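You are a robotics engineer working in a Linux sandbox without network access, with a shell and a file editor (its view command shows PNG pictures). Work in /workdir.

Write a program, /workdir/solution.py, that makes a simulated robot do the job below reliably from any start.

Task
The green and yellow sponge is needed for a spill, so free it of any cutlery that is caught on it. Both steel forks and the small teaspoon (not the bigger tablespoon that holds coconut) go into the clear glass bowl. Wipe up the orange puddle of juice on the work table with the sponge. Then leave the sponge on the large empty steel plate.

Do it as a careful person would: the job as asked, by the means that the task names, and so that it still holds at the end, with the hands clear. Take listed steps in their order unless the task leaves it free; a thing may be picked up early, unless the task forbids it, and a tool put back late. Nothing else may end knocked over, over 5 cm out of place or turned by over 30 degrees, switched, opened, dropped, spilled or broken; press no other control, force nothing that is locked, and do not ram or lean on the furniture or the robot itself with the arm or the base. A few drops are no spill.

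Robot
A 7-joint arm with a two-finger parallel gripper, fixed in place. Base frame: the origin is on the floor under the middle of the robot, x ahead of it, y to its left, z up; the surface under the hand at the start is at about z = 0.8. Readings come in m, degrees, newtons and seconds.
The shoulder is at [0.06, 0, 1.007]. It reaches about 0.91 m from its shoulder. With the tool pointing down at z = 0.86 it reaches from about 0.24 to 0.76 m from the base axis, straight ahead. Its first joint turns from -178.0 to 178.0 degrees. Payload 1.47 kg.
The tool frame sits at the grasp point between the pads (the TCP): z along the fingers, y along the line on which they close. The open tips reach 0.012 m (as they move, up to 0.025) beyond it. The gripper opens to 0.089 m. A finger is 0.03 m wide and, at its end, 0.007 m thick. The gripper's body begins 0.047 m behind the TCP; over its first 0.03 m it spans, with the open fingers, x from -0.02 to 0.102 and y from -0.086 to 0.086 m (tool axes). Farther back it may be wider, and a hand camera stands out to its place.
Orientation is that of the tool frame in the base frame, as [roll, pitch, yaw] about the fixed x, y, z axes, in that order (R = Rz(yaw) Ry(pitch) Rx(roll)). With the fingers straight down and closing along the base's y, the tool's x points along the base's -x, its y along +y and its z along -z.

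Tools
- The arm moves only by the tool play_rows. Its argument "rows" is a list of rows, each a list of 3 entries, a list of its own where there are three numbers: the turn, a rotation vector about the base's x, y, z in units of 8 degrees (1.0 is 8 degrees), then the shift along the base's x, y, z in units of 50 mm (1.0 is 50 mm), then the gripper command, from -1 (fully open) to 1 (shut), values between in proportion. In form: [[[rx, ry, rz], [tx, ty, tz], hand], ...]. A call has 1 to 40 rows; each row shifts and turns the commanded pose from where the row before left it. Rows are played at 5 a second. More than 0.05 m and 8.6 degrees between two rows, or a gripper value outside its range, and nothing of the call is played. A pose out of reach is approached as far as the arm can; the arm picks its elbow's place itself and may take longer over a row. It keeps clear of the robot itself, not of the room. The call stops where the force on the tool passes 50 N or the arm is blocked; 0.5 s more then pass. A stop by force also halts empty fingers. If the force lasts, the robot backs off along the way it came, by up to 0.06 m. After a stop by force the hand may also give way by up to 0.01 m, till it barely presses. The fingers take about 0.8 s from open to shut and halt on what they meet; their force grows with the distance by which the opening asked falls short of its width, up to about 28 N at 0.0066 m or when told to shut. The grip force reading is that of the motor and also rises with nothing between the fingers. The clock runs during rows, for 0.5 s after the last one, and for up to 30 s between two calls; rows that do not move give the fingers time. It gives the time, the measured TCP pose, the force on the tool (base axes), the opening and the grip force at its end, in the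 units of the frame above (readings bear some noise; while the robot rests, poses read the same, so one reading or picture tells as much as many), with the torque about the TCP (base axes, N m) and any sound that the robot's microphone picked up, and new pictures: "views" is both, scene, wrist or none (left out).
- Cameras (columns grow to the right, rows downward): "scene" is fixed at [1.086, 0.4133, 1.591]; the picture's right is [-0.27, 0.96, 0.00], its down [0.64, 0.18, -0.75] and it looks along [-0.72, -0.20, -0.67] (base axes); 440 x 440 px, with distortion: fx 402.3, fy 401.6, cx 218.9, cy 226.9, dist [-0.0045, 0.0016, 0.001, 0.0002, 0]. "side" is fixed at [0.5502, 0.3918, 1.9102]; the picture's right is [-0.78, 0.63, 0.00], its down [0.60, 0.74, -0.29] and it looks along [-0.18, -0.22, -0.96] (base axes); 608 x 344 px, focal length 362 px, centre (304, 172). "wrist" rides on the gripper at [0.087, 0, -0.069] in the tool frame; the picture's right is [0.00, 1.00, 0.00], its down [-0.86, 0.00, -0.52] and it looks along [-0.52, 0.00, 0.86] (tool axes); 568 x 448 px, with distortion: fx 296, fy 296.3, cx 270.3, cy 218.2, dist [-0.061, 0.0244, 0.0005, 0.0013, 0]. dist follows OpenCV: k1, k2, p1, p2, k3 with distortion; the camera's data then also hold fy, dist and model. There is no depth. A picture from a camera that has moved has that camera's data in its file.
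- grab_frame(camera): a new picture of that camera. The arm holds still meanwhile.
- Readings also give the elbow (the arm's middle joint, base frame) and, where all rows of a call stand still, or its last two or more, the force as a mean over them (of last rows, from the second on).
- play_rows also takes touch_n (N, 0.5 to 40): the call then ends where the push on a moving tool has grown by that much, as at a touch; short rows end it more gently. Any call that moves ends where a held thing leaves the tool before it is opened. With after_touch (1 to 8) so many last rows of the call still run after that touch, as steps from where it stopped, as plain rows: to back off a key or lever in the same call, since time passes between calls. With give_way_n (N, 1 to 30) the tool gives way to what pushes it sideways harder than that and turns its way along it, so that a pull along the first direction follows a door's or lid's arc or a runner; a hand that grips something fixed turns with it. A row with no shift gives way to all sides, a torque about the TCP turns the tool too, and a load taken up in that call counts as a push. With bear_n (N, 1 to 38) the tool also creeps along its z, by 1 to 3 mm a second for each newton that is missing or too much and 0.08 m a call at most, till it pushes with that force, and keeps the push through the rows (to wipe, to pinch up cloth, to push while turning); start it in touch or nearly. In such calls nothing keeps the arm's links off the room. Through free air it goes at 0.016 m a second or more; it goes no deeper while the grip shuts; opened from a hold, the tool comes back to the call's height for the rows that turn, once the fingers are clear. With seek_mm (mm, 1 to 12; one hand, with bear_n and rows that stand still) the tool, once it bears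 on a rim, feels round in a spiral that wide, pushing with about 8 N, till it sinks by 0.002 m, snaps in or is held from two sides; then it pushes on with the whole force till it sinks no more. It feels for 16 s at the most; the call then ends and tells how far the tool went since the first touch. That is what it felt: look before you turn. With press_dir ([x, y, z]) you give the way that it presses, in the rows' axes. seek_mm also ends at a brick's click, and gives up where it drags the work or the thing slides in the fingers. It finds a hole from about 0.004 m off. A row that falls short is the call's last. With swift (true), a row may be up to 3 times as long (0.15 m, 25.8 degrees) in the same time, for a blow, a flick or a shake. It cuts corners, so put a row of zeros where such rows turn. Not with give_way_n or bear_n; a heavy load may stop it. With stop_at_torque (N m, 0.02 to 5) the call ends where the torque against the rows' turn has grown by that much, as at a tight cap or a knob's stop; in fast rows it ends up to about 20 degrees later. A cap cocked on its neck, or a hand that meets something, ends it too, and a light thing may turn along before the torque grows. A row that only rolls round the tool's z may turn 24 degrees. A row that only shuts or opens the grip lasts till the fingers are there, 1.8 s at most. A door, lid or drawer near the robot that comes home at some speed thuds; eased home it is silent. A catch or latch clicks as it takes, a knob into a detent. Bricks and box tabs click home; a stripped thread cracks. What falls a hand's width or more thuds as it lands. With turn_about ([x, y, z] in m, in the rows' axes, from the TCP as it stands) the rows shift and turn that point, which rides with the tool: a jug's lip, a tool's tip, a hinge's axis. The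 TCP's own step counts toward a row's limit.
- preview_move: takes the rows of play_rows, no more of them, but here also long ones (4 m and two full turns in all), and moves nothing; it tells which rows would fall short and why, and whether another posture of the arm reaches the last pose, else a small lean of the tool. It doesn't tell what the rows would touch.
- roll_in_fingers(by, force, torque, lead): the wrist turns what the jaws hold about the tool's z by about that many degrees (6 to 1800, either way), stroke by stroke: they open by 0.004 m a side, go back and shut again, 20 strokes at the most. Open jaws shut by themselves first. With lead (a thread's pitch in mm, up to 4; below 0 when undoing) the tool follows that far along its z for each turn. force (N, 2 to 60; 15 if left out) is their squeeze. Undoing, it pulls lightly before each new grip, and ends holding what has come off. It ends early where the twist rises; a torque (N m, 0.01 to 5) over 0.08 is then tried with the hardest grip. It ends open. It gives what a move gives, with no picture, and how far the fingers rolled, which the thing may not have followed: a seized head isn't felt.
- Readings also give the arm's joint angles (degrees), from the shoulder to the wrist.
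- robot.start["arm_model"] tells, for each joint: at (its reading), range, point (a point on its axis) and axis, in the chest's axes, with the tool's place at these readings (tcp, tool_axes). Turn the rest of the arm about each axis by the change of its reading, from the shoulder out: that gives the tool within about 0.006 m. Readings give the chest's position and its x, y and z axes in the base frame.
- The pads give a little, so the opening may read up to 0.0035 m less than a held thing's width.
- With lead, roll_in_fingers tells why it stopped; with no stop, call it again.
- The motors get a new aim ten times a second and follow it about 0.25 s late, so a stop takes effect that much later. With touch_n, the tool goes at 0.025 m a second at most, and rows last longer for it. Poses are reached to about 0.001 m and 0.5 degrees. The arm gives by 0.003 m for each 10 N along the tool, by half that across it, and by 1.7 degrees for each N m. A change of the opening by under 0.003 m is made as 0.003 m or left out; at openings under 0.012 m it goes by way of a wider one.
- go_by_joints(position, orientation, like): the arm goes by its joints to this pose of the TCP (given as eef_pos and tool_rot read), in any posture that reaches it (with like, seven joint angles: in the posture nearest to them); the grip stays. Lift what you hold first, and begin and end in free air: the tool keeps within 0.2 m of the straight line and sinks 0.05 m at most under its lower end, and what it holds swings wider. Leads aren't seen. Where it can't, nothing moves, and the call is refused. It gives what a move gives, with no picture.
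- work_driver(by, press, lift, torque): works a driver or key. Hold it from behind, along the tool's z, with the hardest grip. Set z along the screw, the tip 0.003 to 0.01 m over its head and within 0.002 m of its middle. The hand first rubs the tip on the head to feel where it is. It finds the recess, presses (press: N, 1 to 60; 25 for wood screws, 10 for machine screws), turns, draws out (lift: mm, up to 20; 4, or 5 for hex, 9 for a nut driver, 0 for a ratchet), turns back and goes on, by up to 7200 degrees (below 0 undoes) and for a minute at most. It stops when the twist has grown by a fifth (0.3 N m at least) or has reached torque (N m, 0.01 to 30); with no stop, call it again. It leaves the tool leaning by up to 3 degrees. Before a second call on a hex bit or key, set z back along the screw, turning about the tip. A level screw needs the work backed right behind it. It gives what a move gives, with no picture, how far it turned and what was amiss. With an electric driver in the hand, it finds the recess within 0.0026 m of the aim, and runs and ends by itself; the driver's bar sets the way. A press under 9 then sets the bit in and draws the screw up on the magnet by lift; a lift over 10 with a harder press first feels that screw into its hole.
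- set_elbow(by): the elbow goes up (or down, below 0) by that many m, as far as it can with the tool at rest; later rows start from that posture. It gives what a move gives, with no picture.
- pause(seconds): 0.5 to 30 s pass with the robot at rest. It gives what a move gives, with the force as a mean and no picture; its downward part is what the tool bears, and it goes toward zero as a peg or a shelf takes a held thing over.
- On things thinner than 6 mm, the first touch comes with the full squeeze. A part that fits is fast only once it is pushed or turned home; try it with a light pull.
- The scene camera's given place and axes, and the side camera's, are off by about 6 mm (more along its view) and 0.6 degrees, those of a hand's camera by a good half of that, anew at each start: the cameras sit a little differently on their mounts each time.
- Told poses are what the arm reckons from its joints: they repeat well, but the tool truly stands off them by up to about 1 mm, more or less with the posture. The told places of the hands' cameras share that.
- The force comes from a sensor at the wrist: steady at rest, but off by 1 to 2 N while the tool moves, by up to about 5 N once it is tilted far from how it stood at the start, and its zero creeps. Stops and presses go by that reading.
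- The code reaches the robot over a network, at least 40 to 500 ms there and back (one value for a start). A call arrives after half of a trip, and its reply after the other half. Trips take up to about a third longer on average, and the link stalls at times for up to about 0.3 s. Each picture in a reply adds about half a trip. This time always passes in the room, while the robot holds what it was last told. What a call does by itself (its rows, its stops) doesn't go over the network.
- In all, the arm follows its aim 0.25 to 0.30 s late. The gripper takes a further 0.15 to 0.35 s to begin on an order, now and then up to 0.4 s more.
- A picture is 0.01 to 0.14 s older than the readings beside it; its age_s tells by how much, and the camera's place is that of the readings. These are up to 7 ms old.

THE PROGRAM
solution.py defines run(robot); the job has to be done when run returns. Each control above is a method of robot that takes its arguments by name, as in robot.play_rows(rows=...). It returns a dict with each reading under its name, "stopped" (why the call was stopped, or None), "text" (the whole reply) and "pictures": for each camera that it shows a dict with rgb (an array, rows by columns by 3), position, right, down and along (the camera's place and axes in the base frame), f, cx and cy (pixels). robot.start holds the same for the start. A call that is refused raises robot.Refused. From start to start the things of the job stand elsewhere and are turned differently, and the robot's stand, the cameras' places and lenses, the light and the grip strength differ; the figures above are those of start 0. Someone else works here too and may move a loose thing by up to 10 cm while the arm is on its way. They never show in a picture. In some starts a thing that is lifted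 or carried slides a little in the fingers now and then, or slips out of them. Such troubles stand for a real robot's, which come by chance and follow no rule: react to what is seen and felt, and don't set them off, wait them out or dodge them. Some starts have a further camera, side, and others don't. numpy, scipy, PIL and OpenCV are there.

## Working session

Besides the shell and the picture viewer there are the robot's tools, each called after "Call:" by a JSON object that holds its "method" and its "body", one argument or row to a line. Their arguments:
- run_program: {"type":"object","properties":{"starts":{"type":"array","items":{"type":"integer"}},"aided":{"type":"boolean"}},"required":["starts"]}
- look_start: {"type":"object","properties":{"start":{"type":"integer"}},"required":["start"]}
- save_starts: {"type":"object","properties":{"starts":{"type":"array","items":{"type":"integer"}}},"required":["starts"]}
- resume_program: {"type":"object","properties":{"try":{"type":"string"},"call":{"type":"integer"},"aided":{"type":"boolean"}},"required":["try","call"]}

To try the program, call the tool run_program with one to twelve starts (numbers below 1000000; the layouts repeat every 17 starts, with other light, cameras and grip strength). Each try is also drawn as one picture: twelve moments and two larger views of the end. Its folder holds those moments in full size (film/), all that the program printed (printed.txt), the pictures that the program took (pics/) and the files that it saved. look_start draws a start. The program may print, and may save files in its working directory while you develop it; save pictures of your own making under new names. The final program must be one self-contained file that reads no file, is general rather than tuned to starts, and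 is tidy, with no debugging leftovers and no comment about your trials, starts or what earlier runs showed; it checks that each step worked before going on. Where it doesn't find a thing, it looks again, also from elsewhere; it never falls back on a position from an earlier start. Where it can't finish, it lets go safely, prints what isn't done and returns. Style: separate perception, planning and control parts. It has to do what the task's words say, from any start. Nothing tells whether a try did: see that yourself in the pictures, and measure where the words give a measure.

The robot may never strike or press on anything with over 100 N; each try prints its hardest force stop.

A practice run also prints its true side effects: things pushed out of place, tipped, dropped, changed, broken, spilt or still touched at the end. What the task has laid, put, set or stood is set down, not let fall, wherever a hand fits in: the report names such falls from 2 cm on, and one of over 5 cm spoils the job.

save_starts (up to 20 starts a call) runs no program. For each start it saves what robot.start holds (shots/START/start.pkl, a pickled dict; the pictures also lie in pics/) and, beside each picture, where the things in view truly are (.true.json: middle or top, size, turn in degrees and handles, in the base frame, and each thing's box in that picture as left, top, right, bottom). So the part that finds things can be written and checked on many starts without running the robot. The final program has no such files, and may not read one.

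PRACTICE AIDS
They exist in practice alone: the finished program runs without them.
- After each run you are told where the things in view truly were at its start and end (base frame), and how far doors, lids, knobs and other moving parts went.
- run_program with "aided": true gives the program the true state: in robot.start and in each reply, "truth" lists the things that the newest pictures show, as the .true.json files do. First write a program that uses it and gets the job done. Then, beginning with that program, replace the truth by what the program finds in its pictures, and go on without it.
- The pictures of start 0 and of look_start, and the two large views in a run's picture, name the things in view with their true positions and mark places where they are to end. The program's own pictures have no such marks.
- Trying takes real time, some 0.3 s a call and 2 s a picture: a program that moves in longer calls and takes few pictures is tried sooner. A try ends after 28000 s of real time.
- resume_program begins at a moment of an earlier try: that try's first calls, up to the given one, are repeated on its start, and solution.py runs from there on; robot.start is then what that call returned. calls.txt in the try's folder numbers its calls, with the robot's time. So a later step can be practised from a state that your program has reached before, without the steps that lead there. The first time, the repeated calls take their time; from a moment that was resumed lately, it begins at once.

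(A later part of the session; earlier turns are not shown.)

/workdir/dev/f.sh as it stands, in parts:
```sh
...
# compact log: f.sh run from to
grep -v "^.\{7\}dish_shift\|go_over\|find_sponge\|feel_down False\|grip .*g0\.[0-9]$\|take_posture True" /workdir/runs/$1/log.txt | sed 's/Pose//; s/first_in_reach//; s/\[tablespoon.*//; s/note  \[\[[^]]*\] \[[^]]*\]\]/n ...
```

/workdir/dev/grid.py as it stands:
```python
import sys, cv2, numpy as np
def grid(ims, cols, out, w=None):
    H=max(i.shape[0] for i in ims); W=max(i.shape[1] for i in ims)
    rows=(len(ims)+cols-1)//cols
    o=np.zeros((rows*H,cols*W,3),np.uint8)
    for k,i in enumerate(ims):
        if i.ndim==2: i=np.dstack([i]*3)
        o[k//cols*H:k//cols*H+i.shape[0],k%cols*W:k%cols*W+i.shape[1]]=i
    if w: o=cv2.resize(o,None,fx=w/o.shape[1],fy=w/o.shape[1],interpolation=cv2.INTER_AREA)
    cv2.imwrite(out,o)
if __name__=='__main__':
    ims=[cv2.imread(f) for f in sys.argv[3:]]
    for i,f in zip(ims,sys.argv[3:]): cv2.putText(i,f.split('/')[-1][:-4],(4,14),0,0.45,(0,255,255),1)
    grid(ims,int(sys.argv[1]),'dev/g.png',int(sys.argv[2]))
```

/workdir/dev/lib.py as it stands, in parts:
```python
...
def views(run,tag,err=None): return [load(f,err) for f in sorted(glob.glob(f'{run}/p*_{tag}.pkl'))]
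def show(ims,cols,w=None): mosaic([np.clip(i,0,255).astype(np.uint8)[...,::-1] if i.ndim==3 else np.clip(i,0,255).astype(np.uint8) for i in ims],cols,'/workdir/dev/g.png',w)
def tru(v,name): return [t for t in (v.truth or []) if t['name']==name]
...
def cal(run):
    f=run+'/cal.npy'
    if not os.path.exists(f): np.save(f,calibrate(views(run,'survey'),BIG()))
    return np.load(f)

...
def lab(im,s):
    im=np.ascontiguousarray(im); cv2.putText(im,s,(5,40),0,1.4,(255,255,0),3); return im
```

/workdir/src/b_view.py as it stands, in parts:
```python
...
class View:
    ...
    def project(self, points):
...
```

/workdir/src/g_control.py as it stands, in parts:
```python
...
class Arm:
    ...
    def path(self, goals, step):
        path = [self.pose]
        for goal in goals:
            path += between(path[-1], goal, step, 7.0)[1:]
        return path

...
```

Call:
{"method": "run_program", "body": {
  "starts": [1713,1714,1715,1716,1717,1720],
  "aided": true
}}

```text
start 1713: the program ran to its end; ended at 945 s after 326 calls; force stops 0; side effects: none; picture: runs/025_start1713/film.png
truly, at the start (base frame, m): fork middle [0.329, 0.297, 0.838], turned -45.0 degrees; glass mixing bowl middle [0.452, 0.049, 0.844], turned 65.0 degrees; teaspoon middle [0.305, 0.268, 0.838], turned -45.0 degrees; fork middle [0.393, 0.413, 0.811], turned -48.0 degrees; sponge middle [0.311, 0.283, 0.816]; draining plate middle [0.25, 0.668, 0.809], turned 128.0 degrees; lid latch middle [0.578, 0.416, 0.904], slid to 0.0 (shut 0.0, open 0.009)
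truly, at the end (base frame, m): fork middle [0.473, 0.083, 0.859], turned -108.0 degrees; glass mixing bowl middle [0.452, 0.046, 0.844], turned 62.0 degrees; teaspoon middle [0.471, 0.05, 0.834], turned 174.0 degrees; fork middle [0.456, 0.079, 0.862], turned -96.0 degrees; sponge middle [0.251, 0.668, 0.82]; draining plate middle [0.25, 0.668, 0.809], turned 128.0 degrees; pulse button middle [0.395, 0.722, 0.874], slid to -0.0 (shut 0.0, open 0.004); speed dial middle [0.354, 0.757, 0.868], turned to 0.0 degrees (shut 0.0, open 135.0); kitchen scale tare button middle [0.079, 0.723, 0.819], slid to -0.0 (shut 0.0, open 0.002); drive coupler middle [0.438, 0.82, 0.954], turned to -0.0 degrees (shut 0.0, open 360.0); grinder jar lid middle [0.495, 0.636, 0.823], turned -45.0 degrees; kitchen scale middle [0.095, 0.824, 0.809], turned -42.0 degrees; mixer grinder middle [0.437, 0.819, 0.876], turned -45.0 degrees; lid latch middle [0.578, 0.416, 0.904], slid to 0.0 (shut 0.0, open 0.009)
truly, parts that move: lid latch slides from 0 (shut) to 9 (open) mm: 0 at the start, 0 to 0 on the way, 0 at the end; jar spindle turns from 0 (shut) to 360 (open) degrees: -0 at the start, -0 to -0 on the way, -0 at the end; speed dial turns from 0 (shut) to 135 (open) degrees: 0 at the start, 0 to 0 on the way, 0 at the end; drive coupler turns from 0 (shut) to 360 (open) degrees: -0 at the start, -0 to -0 on the way, -0 at the end; kitchen scale tare button slides from 0 (shut) to 2 (open) mm: -0 at the start, -0 to -0 on the way, -0 at the end; pulse button slides from 0 (shut) to 4 (open) mm: -0 at the start, -0 to -0 on the way, -0 at the end
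setback t=97 pic11: what the hand held has slipped out
setback t=234 pic23: what the hand held has slipped out
setback t=538 pic54: the fork is not where it was
setback t=882 pic87: what the hand held has slipped out
Not done: put the forks and the teaspoon into the bowl (it was not found anywhere on the table).

start 1714: the program ran to its end; ended at 896 s after 286 calls; force stops 0; side effects: none; picture: runs/025_start1714/film.png
truly, at the start (base frame, m): fork middle [0.393, -0.023, 0.838], turned -90.0 degrees; glass mixing bowl middle [0.309, -0.444, 0.844], turned -128.0 degrees; teaspoon middle [0.355, -0.026, 0.838], turned -90.0 degrees; fork middle [0.502, 0.027, 0.811], turned 83.0 degrees; sponge middle [0.37, -0.02, 0.816]; draining plate middle [0.57, 0.25, 0.809], turned -90.0 degrees; pulse button middle [0.74, 0.231, 0.874], slid to -0.0 (shut 0.0, open 0.004); speed dial middle [0.735, 0.285, 0.868], turned to 0.0 degrees (shut 0.0, open 135.0); kitchen scale tare button middle [0.517, 0.455, 0.819], slid to -0.0 (shut 0.0, open 0.002); drive coupler middle [0.84, 0.27, 0.954], turned to -0.0 degrees (shut 0.0, open 360.0); kitchen scale middle [0.6, 0.515, 0.809], turned -87.0 degrees; grinder jar lid middle [0.75, 0.1, 0.823], turned -90.0 degrees; mixer grinder middle [0.838, 0.27, 0.876], turned -90.0 degrees
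truly, at the end (base frame, m): fork middle [0.349, -0.448, 0.859], turned -175.0 degrees; glass mixing bowl middle [0.309, -0.444, 0.844], turned -128.0 degrees; teaspoon middle [0.31, -0.469, 0.836], turned 132.0 degrees; fork middle [0.36, -0.425, 0.865], turned 176.0 degrees; sponge middle [0.573, 0.251, 0.82]; draining plate middle [0.57, 0.25, 0.809], turned -90.0 degrees; pulse button middle [0.74, 0.231, 0.874], slid to -0.0 (shut 0.0, open 0.004); speed dial middle [0.735, 0.285, 0.868], turned to 0.0 degrees (shut 0.0, open 135.0); kitchen scale tare button middle [0.517, 0.455, 0.819], slid to -0.0 (shut 0.0, open 0.002); grinder jar lid middle [0.75, 0.1, 0.823], turned -90.0 degrees; lid latch middle [0.653, -0.115, 0.904], slid to 0.0 (shut 0.0, open 0.009); mixer grinder middle [0.838, 0.27, 0.876], turned -90.0 degrees; kitchen scale middle [0.6, 0.515, 0.809], turned -87.0 degrees
truly, parts that move: pulse button slides from 0 (shut) to 4 (open) mm: -0 at the start, -0 to -0 on the way, -0 at the end; speed dial turns from 0 (shut) to 135 (open) degrees: 0 at the start, 0 to 0 on the way, 0 at the end; kitchen scale tare button slides from 0 (shut) to 2 (open) mm: -0 at the start, -0 to -0 on the way, -0 at the end; drive coupler turns from 0 (shut) to 360 (open) degrees: -0 at the start, -0 to -0 on the way, -0 at the end; lid latch slides from 0 (shut) to 9 (open) mm: 0 at the start, 0 to 0 on the way, 0 at the end; jar spindle turns from 0 (shut) to 360 (open) degrees: -0 at the start, -0 to -0 on the way, -0 at the end
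setback t=102 pic11: what the hand held has slipped out
setback t=251 pic23: what the hand held has slipped out
setback t=828 pic78: what the hand held has slipped out
Not done: put the forks and the teaspoon into the bowl (it was not found anywhere on the table).

start 1715: the program ran to its end; ended at 721 s after 356 calls; force stops 0; side effects: none; picture: runs/025_start1715/film.png
truly, at the start (base frame, m): fork middle [0.329, 0.297, 0.838], turned -45.0 degrees; glass mixing bowl middle [0.509, 0.013, 0.844], turned 40.0 degrees; teaspoon middle [0.305, 0.268, 0.838], turned -45.0 degrees; fork middle [0.429, 0.33, 0.811], turned 111.0 degrees; sponge middle [0.311, 0.283, 0.816]; draining plate middle [0.246, 0.59, 0.809], turned -150.0 degrees; lid latch middle [0.578, 0.416, 0.904], slid to 0.0 (shut 0.0, open 0.009)
truly, at the end (base frame, m): fork middle [0.536, 0.038, 0.86], turned -141.0 degrees; glass mixing bowl middle [0.509, 0.012, 0.844], turned 40.0 degrees; teaspoon middle [0.533, 0.022, 0.836], turned 163.0 degrees; fork middle [0.553, 0.008, 0.866], turned 24.0 degrees; sponge middle [0.248, 0.589, 0.82]; draining plate middle [0.246, 0.59, 0.809], turned -150.0 degrees; pulse button middle [0.395, 0.722, 0.874], slid to -0.0 (shut 0.0, open 0.004); speed dial middle [0.354, 0.757, 0.868], turned to 0.0 degrees (shut 0.0, open 135.0); kitchen scale tare button middle [0.079, 0.723, 0.819], slid to -0.0 (shut 0.0, open 0.002); grinder jar lid middle [0.495, 0.636, 0.823], turned -45.0 degrees; lid latch middle [0.578, 0.416, 0.904], slid to 0.0 (shut 0.0, open 0.009); drive coupler middle [0.438, 0.82, 0.954], turned to -0.0 degrees (shut 0.0, open 360.0); kitchen scale middle [0.095, 0.824, 0.809], turned -42.0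 degrees; mixer grinder middle [0.437, 0.819, 0.876], turned -45.0 degrees
truly, parts that move: lid latch slides from 0 (shut) to 9 (open) mm: 0 at the start, 0 to 0 on the way, 0 at the end; kitchen scale tare button slides from 0 (shut) to 2 (open) mm: -0 at the start, -0 to -0 on the way, -0 at the end; pulse button slides from 0 (shut) to 4 (open) mm: -0 at the start, -0 to -0 on the way, -0 at the end; speed dial turns from 0 (shut) to 135 (open) degrees: 0 at the start, 0 to 0 on the way, 0 at the end; drive coupler turns from 0 (shut) to 360 (open) degrees: -0 at the start, -0 to -0 on the way, -0 at the end; jar spindle turns from 0 (shut) to 360 (open) degrees: -0 at the start, -0 to -0 on the way, -0 at the end
setback t=92 pic11: what the hand held has slipped out
setback t=183 pic22: the fork has been moved
setback t=243 pic29: what the hand held has slipped out
setback t=310 pic36: what the hand held has slipped out
setback t=351 pic42: something is in the way of the fork
setback t=393 pic48: something is in the way of the fork
setback t=528 pic61: what the hand held has slipped out
setback t=673 pic77: what the hand held has slipped out

start 1716: the program ran to its end; ended at 1859 s after 787 calls; force stops 0; side effects: none; picture: runs/025_start1716/film.png
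truly, at the start (base frame, m): fork middle [0.294, 0.333, 0.838], turned -45.0 degrees; glass mixing bowl middle [0.617, 0.024, 0.844], turned 74.0 degrees; teaspoon middle [0.269, 0.303, 0.838], turned -45.0 degrees; fork middle [0.364, 0.47, 0.811], turned 62.0 degrees; sponge middle [0.276, 0.318, 0.816]; draining plate middle [0.185, 0.667, 0.809], turned 141.0 degrees; lid latch middle [0.543, 0.451, 0.904], slid to 0.0 (shut 0.0, open 0.009); pulse button middle [0.36, 0.757, 0.874], slid to -0.0 (shut 0.0, open 0.004)
truly, at the end (base frame, m): fork middle [0.567, 0.115, 0.811], turned -155.0 degrees; glass mixing bowl middle [0.617, 0.019, 0.844], turned 71.0 degrees; teaspoon middle [0.629, 0.02, 0.834], turned -178.0 degrees; fork middle [0.364, 0.47, 0.811], turned 62.0 degrees; sponge middle [0.184, 0.665, 0.82]; draining plate middle [0.185, 0.667, 0.809], turned 141.0 degrees; tablespoon middle [0.718, 0.23, 0.809], turned -56.0 degrees; coconut slice middle [0.685, 0.276, 0.811], turned -57.0 degrees; coconut slice middle [0.673, 0.28, 0.806], turned -56.0 degrees; coconut slice middle [0.693, 0.283, 0.808], turned -56.0 degrees; jar spindle middle [0.61, 0.383, 0.831], turned to -0.0 degrees (shut 0.0, open 360.0); grinder jar middle [0.594, 0.399, 0.856], turned -45.0 degrees; lid latch middle [0.543, 0.451, 0.904], slid to 0.0 (shut 0.0, open 0.009); measuring cup middle [0.898, 0.163, 0.817], turned -53.0 degrees; dough ball middle [0.859, -0.004, 0.816]; small steel plate middle [0.902, -0.018, 0.809], turned -45.0 degrees
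truly, parts that move: lid latch slides from 0 (shut) to 9 (open) mm: 0 at the start, 0 to 0 on the way, 0 at the end; pulse button slides from 0 (shut) to 4 (open) mm: -0 at the start, -0 to -0 on the way, -0 at the end; kitchen scale tare button slides from 0 (shut) to 2 (open) mm: -0 at the start, -0 to -0 on the way, -0 at the end; speed dial turns from 0 (shut) to 135 (open) degrees: 0 at the start, 0 to 0 on the way, 0 at the end; drive coupler turns from 0 (shut) to 360 (open) degrees: -0 at the start, -0 to -0 on the way, -0 at the end; jar spindle turns from 0 (shut) to 360 (open) degrees: -0 at the start, -0 to -0 on the way, -0 at the end
setback t=109 pic11: what the hand held has slipped out
setback t=216 pic23: something is in the way of the fork
setback t=265 pic29: something is in the way of the fork
setback t=316 pic35: something is in the way of the fork
setback t=366 pic41: something is in the way of the fork
setback t=421 pic47: something is in the way of the fork
setback t=471 pic53: something is in the way of the fork
setback t=523 pic59: something is in the way of the fork
setback t=575 pic65: something is in the way of the fork
setback t=626 pic71: something is in the way of the fork
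setback t=678 pic77: something is in the way of the fork
setback t=730 pic83: something is in the way of the fork
setback t=783 pic89: something is in the way of the fork
setback t=843 pic96: the fingers missed the fork
setback t=922 pic102: what the hand held has slipped out
setback t=1024 pic116: the fingers missed the fork
setback t=1077 pic122: something is in the way of the fork
setback t=1140 pic129: the fingers missed the fork
setback t=1210 pic136: the fingers missed the fork
setback t=1274 pic143: the fingers missed the fork
setback t=1341 pic150: the fingers missed the fork
setback t=1404 pic157: the fingers missed the fork
setback t=1471 pic164: the fingers missed the fork
setback t=1534 pic171: the fingers missed the fork
setback t=1599 pic178: the fingers missed the fork
setback t=1661 pic185: the fingers missed the fork
setback t=1727 pic192: the fingers missed the fork
setback t=1790 pic199: the fingers missed the fork
setback t=1854 pic206: the fingers missed the fork
Not done: put the forks and the teaspoon into the bowl (the fingers missed the fork).

start 1717: the program ran to its end; ended at 871 s after 286 calls; force stops 0; side effects: none; picture: runs/025_start1717/film.png
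truly, at the start (base frame, m): fork middle [0.364, 0.262, 0.838], turned -45.0 degrees; glass mixing bowl middle [0.563, -0.045, 0.844], turned -107.0 degrees; teaspoon middle [0.34, 0.232, 0.838], turned -45.0 degrees; fork middle [0.403, 0.431, 0.811], turned -119.0 degrees; sponge middle [0.347, 0.247, 0.816]; draining plate middle [0.297, 0.58, 0.809], turned -45.0 degrees
truly, at the end (base frame, m): fork middle [0.582, -0.008, 0.859], turned -108.0 degrees; glass mixing bowl middle [0.563, -0.045, 0.844], turned -107.0 degrees; teaspoon middle [0.583, -0.036, 0.835], turned 176.0 degrees; fork middle [0.599, -0.034, 0.861], turned -148.0 degrees; sponge middle [0.297, 0.581, 0.82]; draining plate middle [0.297, 0.58, 0.809], turned -45.0 degrees; pulse button middle [0.43, 0.687, 0.874], slid to -0.0 (shut 0.0, open 0.004); speed dial middle [0.389, 0.721, 0.868], turned to 0.0 degrees (shut 0.0, open 135.0); kitchen scale tare button middle [0.114, 0.688, 0.819], slid to -0.0 (shut 0.0, open 0.002); grinder jar lid middle [0.53, 0.601, 0.823], turned -45.0 degrees; drive coupler middle [0.473, 0.785, 0.954], turned to -0.0 degrees (shut 0.0, open 360.0); lid latch middle [0.614, 0.381, 0.904], slid to 0.0 (shut 0.0, open 0.009); kitchen scale middle [0.131, 0.788, 0.809], turned -42.0 degrees; mixer grinder middle [0.472, 0.784, 0.876], turned -45.0 degrees
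truly, parts that move: lid latch slides from 0 (shut) to 9 (open) mm: 0 at the start, 0 to 0 on the way, 0 at the end; jar spindle turns from 0 (shut) to 360 (open) degrees: -0 at the start, -0 to -0 on the way, -0 at the end; speed dial turns from 0 (shut) to 135 (open) degrees: 0 at the start, 0 to 0 on the way, 0 at the end; drive coupler turns from 0 (shut) to 360 (open) degrees: -0 at the start, -0 to -0 on the way, -0 at the end; pulse button slides from 0 (shut) to 4 (open) mm: -0 at the start, -0 to -0 on the way, -0 at the end; kitchen scale tare button slides from 0 (shut) to 2 (open) mm: -0 at the start, -0 to -0 on the way, -0 at the end
setback t=104 pic11: what the hand held has slipped out
setback t=233 pic23: what the hand held has slipped out
Not done: put the forks and the teaspoon into the bowl (it was not found anywhere on the table).

start 1720: the program ran to its end; ended at 710 s after 327 calls; force stops 0; side effects: none; picture: runs/025_start1720/film.png
truly, at the start (base frame, m): fork middle [0.364, 0.333, 0.838], turned -45.0 degrees; glass mixing bowl middle [0.606, 0.179, 0.844], turned 46.0 degrees; teaspoon middle [0.34, 0.303, 0.838], turned -45.0 degrees; fork middle [0.456, 0.261, 0.811], turned 46.0 degrees; sponge middle [0.347, 0.318, 0.816]; draining plate middle [0.297, 0.651, 0.809], turned -45.0 degrees
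truly, at the end (base frame, m): fork middle [0.64, 0.172, 0.864], turned 7.0 degrees; glass mixing bowl middle [0.606, 0.179, 0.844], turned 45.0 degrees; teaspoon middle [0.62, 0.192, 0.835], turned -119.0 degrees; fork middle [0.624, 0.151, 0.863], turned 137.0 degrees; sponge middle [0.301, 0.65, 0.82]; draining plate middle [0.297, 0.651, 0.809], turned -45.0 degrees; pulse button middle [0.43, 0.758, 0.874], slid to -0.0 (shut 0.0, open 0.004); speed dial middle [0.389, 0.792, 0.868], turned to 0.0 degrees (shut 0.0, open 135.0); kitchen scale tare button middle [0.114, 0.758, 0.819], slid to -0.0 (shut 0.0, open 0.002); grinder jar lid middle [0.53, 0.672, 0.823], turned -45.0 degrees; drive coupler middle [0.473, 0.856, 0.954], turned to -0.0 degrees (shut 0.0, open 360.0); lid latch middle [0.614, 0.451, 0.904], slid to 0.0 (shut 0.0, open 0.009); mixer grinder middle [0.472, 0.855, 0.876], turned -45.0 degrees; kitchen scale middle [0.13, 0.859, 0.809], turned -42.0 degrees
truly, parts that move: kitchen scale tare button slides from 0 (shut) to 2 (open) mm: -0 at the start, -0 to -0 on the way, -0 at the end; pulse button slides from 0 (shut) to 4 (open) mm: -0 at the start, -0 to -0 on the way, -0 at the end; lid latch slides from 0 (shut) to 9 (open) mm: 0 at the start, 0 to 0 on the way, 0 at the end; speed dial turns from 0 (shut) to 135 (open) degrees: 0 at the start, 0 to 0 on the way, 0 at the end; drive coupler turns from 0 (shut) to 360 (open) degrees: -0 at the start, -0 to -0 on the way, -0 at the end; jar spindle turns from 0 (shut) to 360 (open) degrees: -0 at the start, -0 to -0 on the way, -0 at the end
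setback t=96 pic11: what the hand held has slipped out
setback t=151 pic16: what the hand held has slipped out
setback t=286 pic32: something is in the way of the fork
setback t=352 pic39: what the hand held has slipped out
setback t=489 pic52: what the hand held has slipped out
setback t=540 pic58: something is in the way of the fork
```

```bash
cd /workdir; for r in runs/025_*; do echo == $r; grep -E "DEV SLIP|find_in_bowl|^.{7}note" $r/log.txt | sed 's/Pose//; s/\[tablespoon.*//; s/note  \[\[[^]]*\] \[[^]]*\]\]/note/; s/, /,/g; s/\([^0-9]\)0\./\1./g' | cut -c1-150 | head -24; done
```

```text
== runs/025_start1713
  27.8 note [fork(.60 [.331,.296,.828] -45 o0) teaspoon(.70 [.307,.268,.828] -44 o0) fork(.52 [.396,.412,.8] -48 o0)] 
  96.1 DEV SLIP ([.491,.176,.941] h65 p-0 r-0) from bowl .134
 110.8 note [teaspoon(.70 [.307,.268,.828] -44 o0) fork(.52 [.396,.412,.8] -48 o0)] 
 124.6 find_in_bowl None 
 184.4 find_in_bowl teaspoon(.53 [.472,.048,.826] 178 o-1) 
 233.0 DEV SLIP ([.52,.168,.939] h84 p-0 r0) from bowl .137
 250.8 note [fork(.76 [.55,.183,.8] -93 o0)] 
 265.5 find_in_bowl None 
 325.5 find_in_bowl fork(.45 [.458,.079,.852] -96 o-1) 
 350.0 note [] 
 395.3 note [] 
 432.2 find_in_bowl None 
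 458.0 note [] 
 498.7 note [fork(.40 [.381,-.008,.8] 139 o97)] 
 553.4 note [] 
 566.0 find_in_bowl None 
 591.3 note [] 
 629.1 note [] 
 666.7 find_in_bowl None 
 691.3 note [] 
 734.5 note [] 
 771.4 find_in_bowl None 
 796.8 note [] 
 880.9 DEV SLIP ([.247,.647,.907] h77 p0 r-0) from bowl .635
== runs/025_start1714
  27.9 note [fork(.68 [.503,.028,.8] 83 o0) fork(.61 [.392,-.023,.828] -90 o0) teaspoon(.67 [.355,-.028,.828] -88 o0)] 
 100.5 DEV SLIP ([.4,-.395,.942] h-16 p0 r0) from bowl .104
 115.7 note [fork(.68 [.503,.028,.8] 83 o0) teaspoon(.67 [.355,-.028,.828] -88 o0)] 
 130.3 find_in_bowl None 
 196.5 find_in_bowl teaspoon(.62 [.316,-.456,.826] 117 o-1) 
 249.6 DEV SLIP ([.374,-.391,.939] h-13 p0 r0) from bowl .086
 264.7 note [] 
 278.8 find_in_bowl fork(.31 [.351,-.425,.852] 170 o-1) 
 278.8 find_in_bowl None 
 318.5 note [] 
 364.4 note [] 
 399.9 find_in_bowl None 
 426.7 note [] 
 468.1 note [] 
 504.4 find_in_bowl None 
 528.9 note [] 
 570.6 note [] 
 607.5 find_in_bowl None 
 633.8 note [] 
 678.6 note [] 
 714.1 find_in_bowl None 
 739.6 note [] 
 826.6 DEV SLIP ([.562,.246,.906] h26 p0 r0) from bowl .734
 841.0 note [] 
== runs/025_start1715
  23.5 note [fork(.62 [.332,.296,.828] -45 o0) fork(.61 [.431,.332,.8] 111 o0) teaspoon(.72 [.307,.269,.828] -44 o0)] 
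  90.9 DEV SLIP ([.547,.168,.943] h42 p-0 r0) from bowl .160
 104.8 note [fork(.61 [.431,.332,.8] 111 o0) teaspoon(.72 [.307,.269,.828] -44 o0) fork(.81 [.55,.203,.8] -139 o0)] 
 163.3 find_in_bowl teaspoon(.64 [.524,.013,.826] -178 o-1) 
 196.7 note [fork(.61 [.431,.332,.8] 111 o0) fork(.88 [.498,.155,.8] -139 o0)] 
 257.4 note [fork(.61 [.431,.332,.8] 111 o0) fork(.91 [.5,.153,.8] -138 o0)] 
 308.9 DEV SLIP ([.585,.075,.939] h-18 p0 r0) from bowl .096
 320.4 note [fork(.61 [.431,.332,.8] 111 o0) fork(.54 [.56,.115,.8] 128 o0)] 
 361.5 note [fork(.61 [.431,.332,.8] 111 o0) fork(.65 [.561,.115,.8] 128 o0)] 
 404.2 note [fork(.61 [.431,.332,.8] 111 o0) fork(.67 [.56,.116,.8] 128 o0)] 
 475.6 find_in_bowl fork(.28 [.535,.039,.852] -142 o-1) 
 527.1 DEV SLIP ([.566,.068,.951] h-45 p-0 r0) from bowl .076
 538.8 note [fork(.53 [.649,.155,.8] 38 o0)] 
 601.7 find_in_bowl fork(.28 [.56,.007,.852] 28 o-1) 
 671.8 DEV SLIP ([.251,.568,.907] h83 p-0 r0) from bowl .616
 683.8 note [] 
 721.1 note [] 
== runs/025_start1716
  32.0 note [fork(.61 [.293,.333,.828] -44 o0) fork(.59 [.364,.473,.8] 62 o0) teaspoon(.66 [.27,.305,.828] -44 o0)] 
 108.1 DEV SLIP ([.548,.108,.942] h28 p-0 r0) from bowl .109
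 123.6 note [fork(.59 [.364,.473,.8] 62 o0) teaspoon(.66 [.27,.305,.828] -44 o0) fork(.70 [.565,.115,.8] -155 o0)] 
 191.1 find_in_bowl teaspoon(.68 [.627,.027,.826] -180 o-1) 
 230.6 note [fork(.59 [.364,.473,.8] 62 o0) fork(.66 [.565,.116,.8] -154 o0)] 
 280.8 note [fork(.59 [.364,.473,.8] 62 o0) fork(.64 [.566,.115,.8] -156 o0)] 
 332.9 note [fork(.59 [.364,.473,.8] 62 o0) fork(.65 [.565,.116,.8] -154 o0)] 
 382.1 note [fork(.59 [.364,.473,.8] 62 o0) fork(.65 [.565,.115,.8] -156 o0)] 
 439.0 note [fork(.59 [.364,.473,.8] 62 o0) fork(.71 [.564,.115,.8] -155 o0)] 
 486.6 note [fork(.59 [.364,.473,.8] 62 o0) fork(.68 [.564,.114,.8] -155 o0)] 
 538.9 note [fork(.59 [.364,.473,.8] 62 o0) fork(.67 [.565,.116,.8] -154 o0)] 
 591.9 note [fork(.59 [.364,.473,.8] 62 o0) fork(.64 [.565,.114,.8] -156 o0)] 
 643.0 note [fork(.59 [.364,.473,.8] 62 o0) fork(.65 [.565,.114,.8] -156 o0)] 
 694.4 note [fork(.59 [.364,.473,.8] 62 o0) fork(.67 [.565,.115,.8] -155 o0)] 
 746.2 note [fork(.59 [.364,.473,.8] 62 o0) fork(.66 [.566,.115,.8] -156 o0)] 
 799.6 note [fork(.59 [.364,.473,.8] 62 o0) fork(.74 [.568,.117,.8] -154 o0)] 
 920.7 DEV SLIP ([.184,.654,.906] h83 p-0 r0) from bowl .766
 935.3 note [fork(.59 [.364,.473,.8] 62 o0) fork(.74 [.568,.117,.8] -154 o0)] 
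 982.3 note [fork(.59 [.364,.473,.8] 62 o0) fork(.74 [.568,.117,.8] -154 o0)] 
1042.9 note [fork(.59 [.364,.473,.8] 62 o0) fork(.71 [.569,.117,.8] -154 o0)] 
1093.5 note [fork(.59 [.364,.473,.8] 62 o0) fork(.73 [.569,.116,.8] -155 o0)] 
1156.8 note [fork(.59 [.364,.473,.8] 62 o0) fork(.75 [.569,.117,.8] -155 o0)] 
1228.2 note [fork(.59 [.364,.473,.8] 62 o0) fork(.77 [.569,.117,.8] -155 o0)] 
1290.2 note [fork(.59 [.364,.473,.8] 62 o0) fork(.77 [.57,.117,.8] -155 o0)] 
== runs/025_start1717
  28.8 note [fork(.61 [.364,.262,.828] -44 o0) fork(.59 [.402,.433,.8] -119 o0) teaspoon(.68 [.34,.234,.828] -44 o0)] 
 102.6 DEV SLIP ([.598,.046,.941] h12 p0 r0) from bowl .097
 117.4 note [fork(.59 [.402,.433,.8] -119 o0) teaspoon(.68 [.34,.234,.828] -44 o0)] 
 130.2 find_in_bowl None 
 193.9 find_in_bowl teaspoon(.53 [.568,-.042,.826] 174 o-1) 
 247.4 note [fork(.81 [.445,.399,.8] -124 o0)] 
 313.6 find_in_bowl None 
 338.2 find_in_bowl fork(.53 [.618,-.033,.852] -144 o-1) 
 364.7 note [] 
 410.6 note [] 
 445.8 find_in_bowl None 
 472.0 note [] 
 512.0 note [] 
 548.6 find_in_bowl None 
 574.9 note [] 
 612.8 note [] 
 648.5 find_in_bowl None 
 672.2 note [] 
 716.6 note [] 
 751.8 find_in_bowl None 
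 776.5 note [] 
 870.8 note [] 
== runs/025_start1720
  28.7 note [teaspoon(.79 [.341,.304,.828] -44 o0) fork(.65 [.366,.331,.828] -45 o0) fork(.61 [.459,.261,.8] 46 o0)] 
  95.3 DEV SLIP ([.479,.207,.942] h39 p0 r0) from bowl .132
 109.3 note [teaspoon(.79 [.341,.304,.828] -44 o0) fork(.82 [.458,.261,.8] 46 o0) fork(.76 [.495,.211,.8] -134 o0)] 
 167.8 note [fork(.76 [.495,.211,.8] -134 o0) teaspoon(.91 [.336,.309,.828] -50 o0) fork(.69 [.458,.261,.8] 46 o0)] 
 239.6 find_in_bowl None 
 259.5 find_in_bowl teaspoon(.70 [.614,.188,.826] -122 o-1) 
 300.1 note [fork(.79 [.458,.261,.8] 46 o0) fork(.77 [.495,.214,.8] -134 o0)] 
 351.3 DEV SLIP ([.51,.208,.946] h35 p32 r-17) from bowl .100
 365.9 note [fork(.77 [.458,.261,.8] 46 o0) fork(.74 [.464,.247,.8] -66 o0)] 
 434.3 find_in_bowl fork(.42 [.643,.17,.852] 8 o-1) 
 487.7 DEV SLIP ([.522,.227,.939] h-51 p-0 r0) from bowl .098
 499.9 note [fork(.82 [.479,.209,.8] 80 o0)] 
 553.6 note [fork(.77 [.479,.209,.8] 81 o0)] 
 626.4 find_in_bowl fork(.63 [.627,.148,.852] 138 o-1) 
 709.6 note [] 
```

```bash
cd /workdir && cat > dev/t50.py <<'E'
exec(open('/workdir/dev/lib.py').read())
ims=[]
for r,tag,idx in [('025_start1713','countbowl',0),('025_start1713','countbowl',2),('025_start1714','countbowl',0),('025_start1714','countbowl',1),('025_start1717','countbowl',0),('025_start1717','countbowl',1),('025_start1716','pickup',4),('025_start1716','follow',6),('025_start1715','pickup',8)]:
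    r='/workdir/runs/'+r; v=views(r,tag,cal(r))[idx]
    im=v.rgb
    if tag=='countbowl':
        b=np.array(tru(v,'glass mixing bowl')[0]['centre']); c=v.project(b).astype(int); im=cv2.resize(cv2.getRectSubPix(im,(284,224),tuple(map(float,c))),(568,448),interpolation=cv2.INTER_CUBIC)
    ims.append(lab(im,os.path.basename(v.file)[:4]))
    print(v.file[14:],[(t['name'][:4],t['centre'],t['yaw'],t['size']) for t in v.truth if t['name'] in('fork',)and t['centre'][2]>0.845])
show(ims,3,440)
E
python3 dev/t50.py; grep -h -B1 "held w" runs/02[345]*/log.txt | grep "left the tool" | cut -c1-130
```

```text
025_start1713/p014_countbowl.pkl [('fork', [0.46, 0.086, 0.858], -103.0, [0.195, 0.025, 0.022])]
025_start1713/p043_countbowl.pkl [('fork', [0.473, 0.083, 0.859], -108.0, [0.195, 0.025, 0.022]), ('fork', [0.456, 0.079, 0.862], -96.0, [0.195, 0.025, 0.022])]
025_start1714/p014_countbowl.pkl [('fork', [0.35, -0.454, 0.86], -179.0, [0.195, 0.025, 0.022])]
025_start1714/p026_countbowl.pkl [('fork', [0.349, -0.448, 0.859], -175.0, [0.195, 0.025, 0.022]), ('fork', [0.36, -0.425, 0.865], 176.0, [0.195, 0.025, 0.022])]
025_start1717/p014_countbowl.pkl [('fork', [0.59, -0.012, 0.86], -115.0, [0.195, 0.025, 0.022])]
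025_start1717/p044_countbowl.pkl [('fork', [0.582, -0.008, 0.859], -108.0, [0.195, 0.025, 0.022]), ('fork', [0.599, -0.034, 0.861], -148.0, [0.195, 0.025, 0.022])]
025_start1716/p022_pickup.pkl []
025_start1716/p035_follow.pkl []
025_start1715/p034_pickup.pkl []
 176.2    held w 0.0068->0.0000 g19.2 Pose([0.307, 0.269, 1.02] h138 p-0 r0) -> Pose([0.398, 0.138, 1.02] h-6 p5 r-0) stopped in r
 222.7    held w 0.0080->0.0000 g22.9 Pose([0.476, 0.342, 0.865] h-22 p-0 r0) -> Pose([0.47, 0.29, 0.895] h-12 p-0 r0) stopped in 
 242.7    held w 0.0096->0.0000 g22.3 Pose([0.521, 0.173, 0.827] h42 p0 r-0) -> Pose([0.521, 0.172, 0.867] h42 p0 r-0) stopped in 
 233.2    held w 0.0080->0.0000 g22.7 Pose([0.403, 0.434, 0.865] h61 p0 r-0) -> Pose([0.439, 0.331, 0.896] h56 p0 r0) stopped in r
 150.9    held w 0.0069->0.0000 g23.3 Pose([0.344, 0.305, 0.858] h137 p-0 r-0) -> Pose([0.344, 0.304, 0.898] h137 p-0 r-0) stopped
```

View /workdir/dev/g.png

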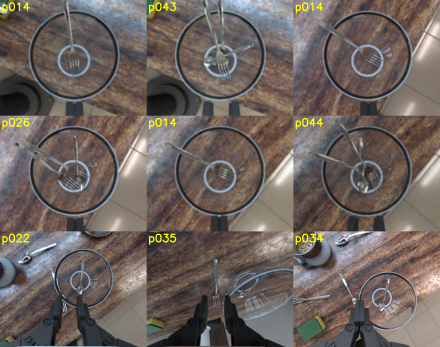

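```bash
cd /workdir && sed -i 's/show(ims,3,440)/show(ims,3,1350)/' dev/t50.py && python3 dev/t50.py >/dev/null
```

```text
(no output)
```

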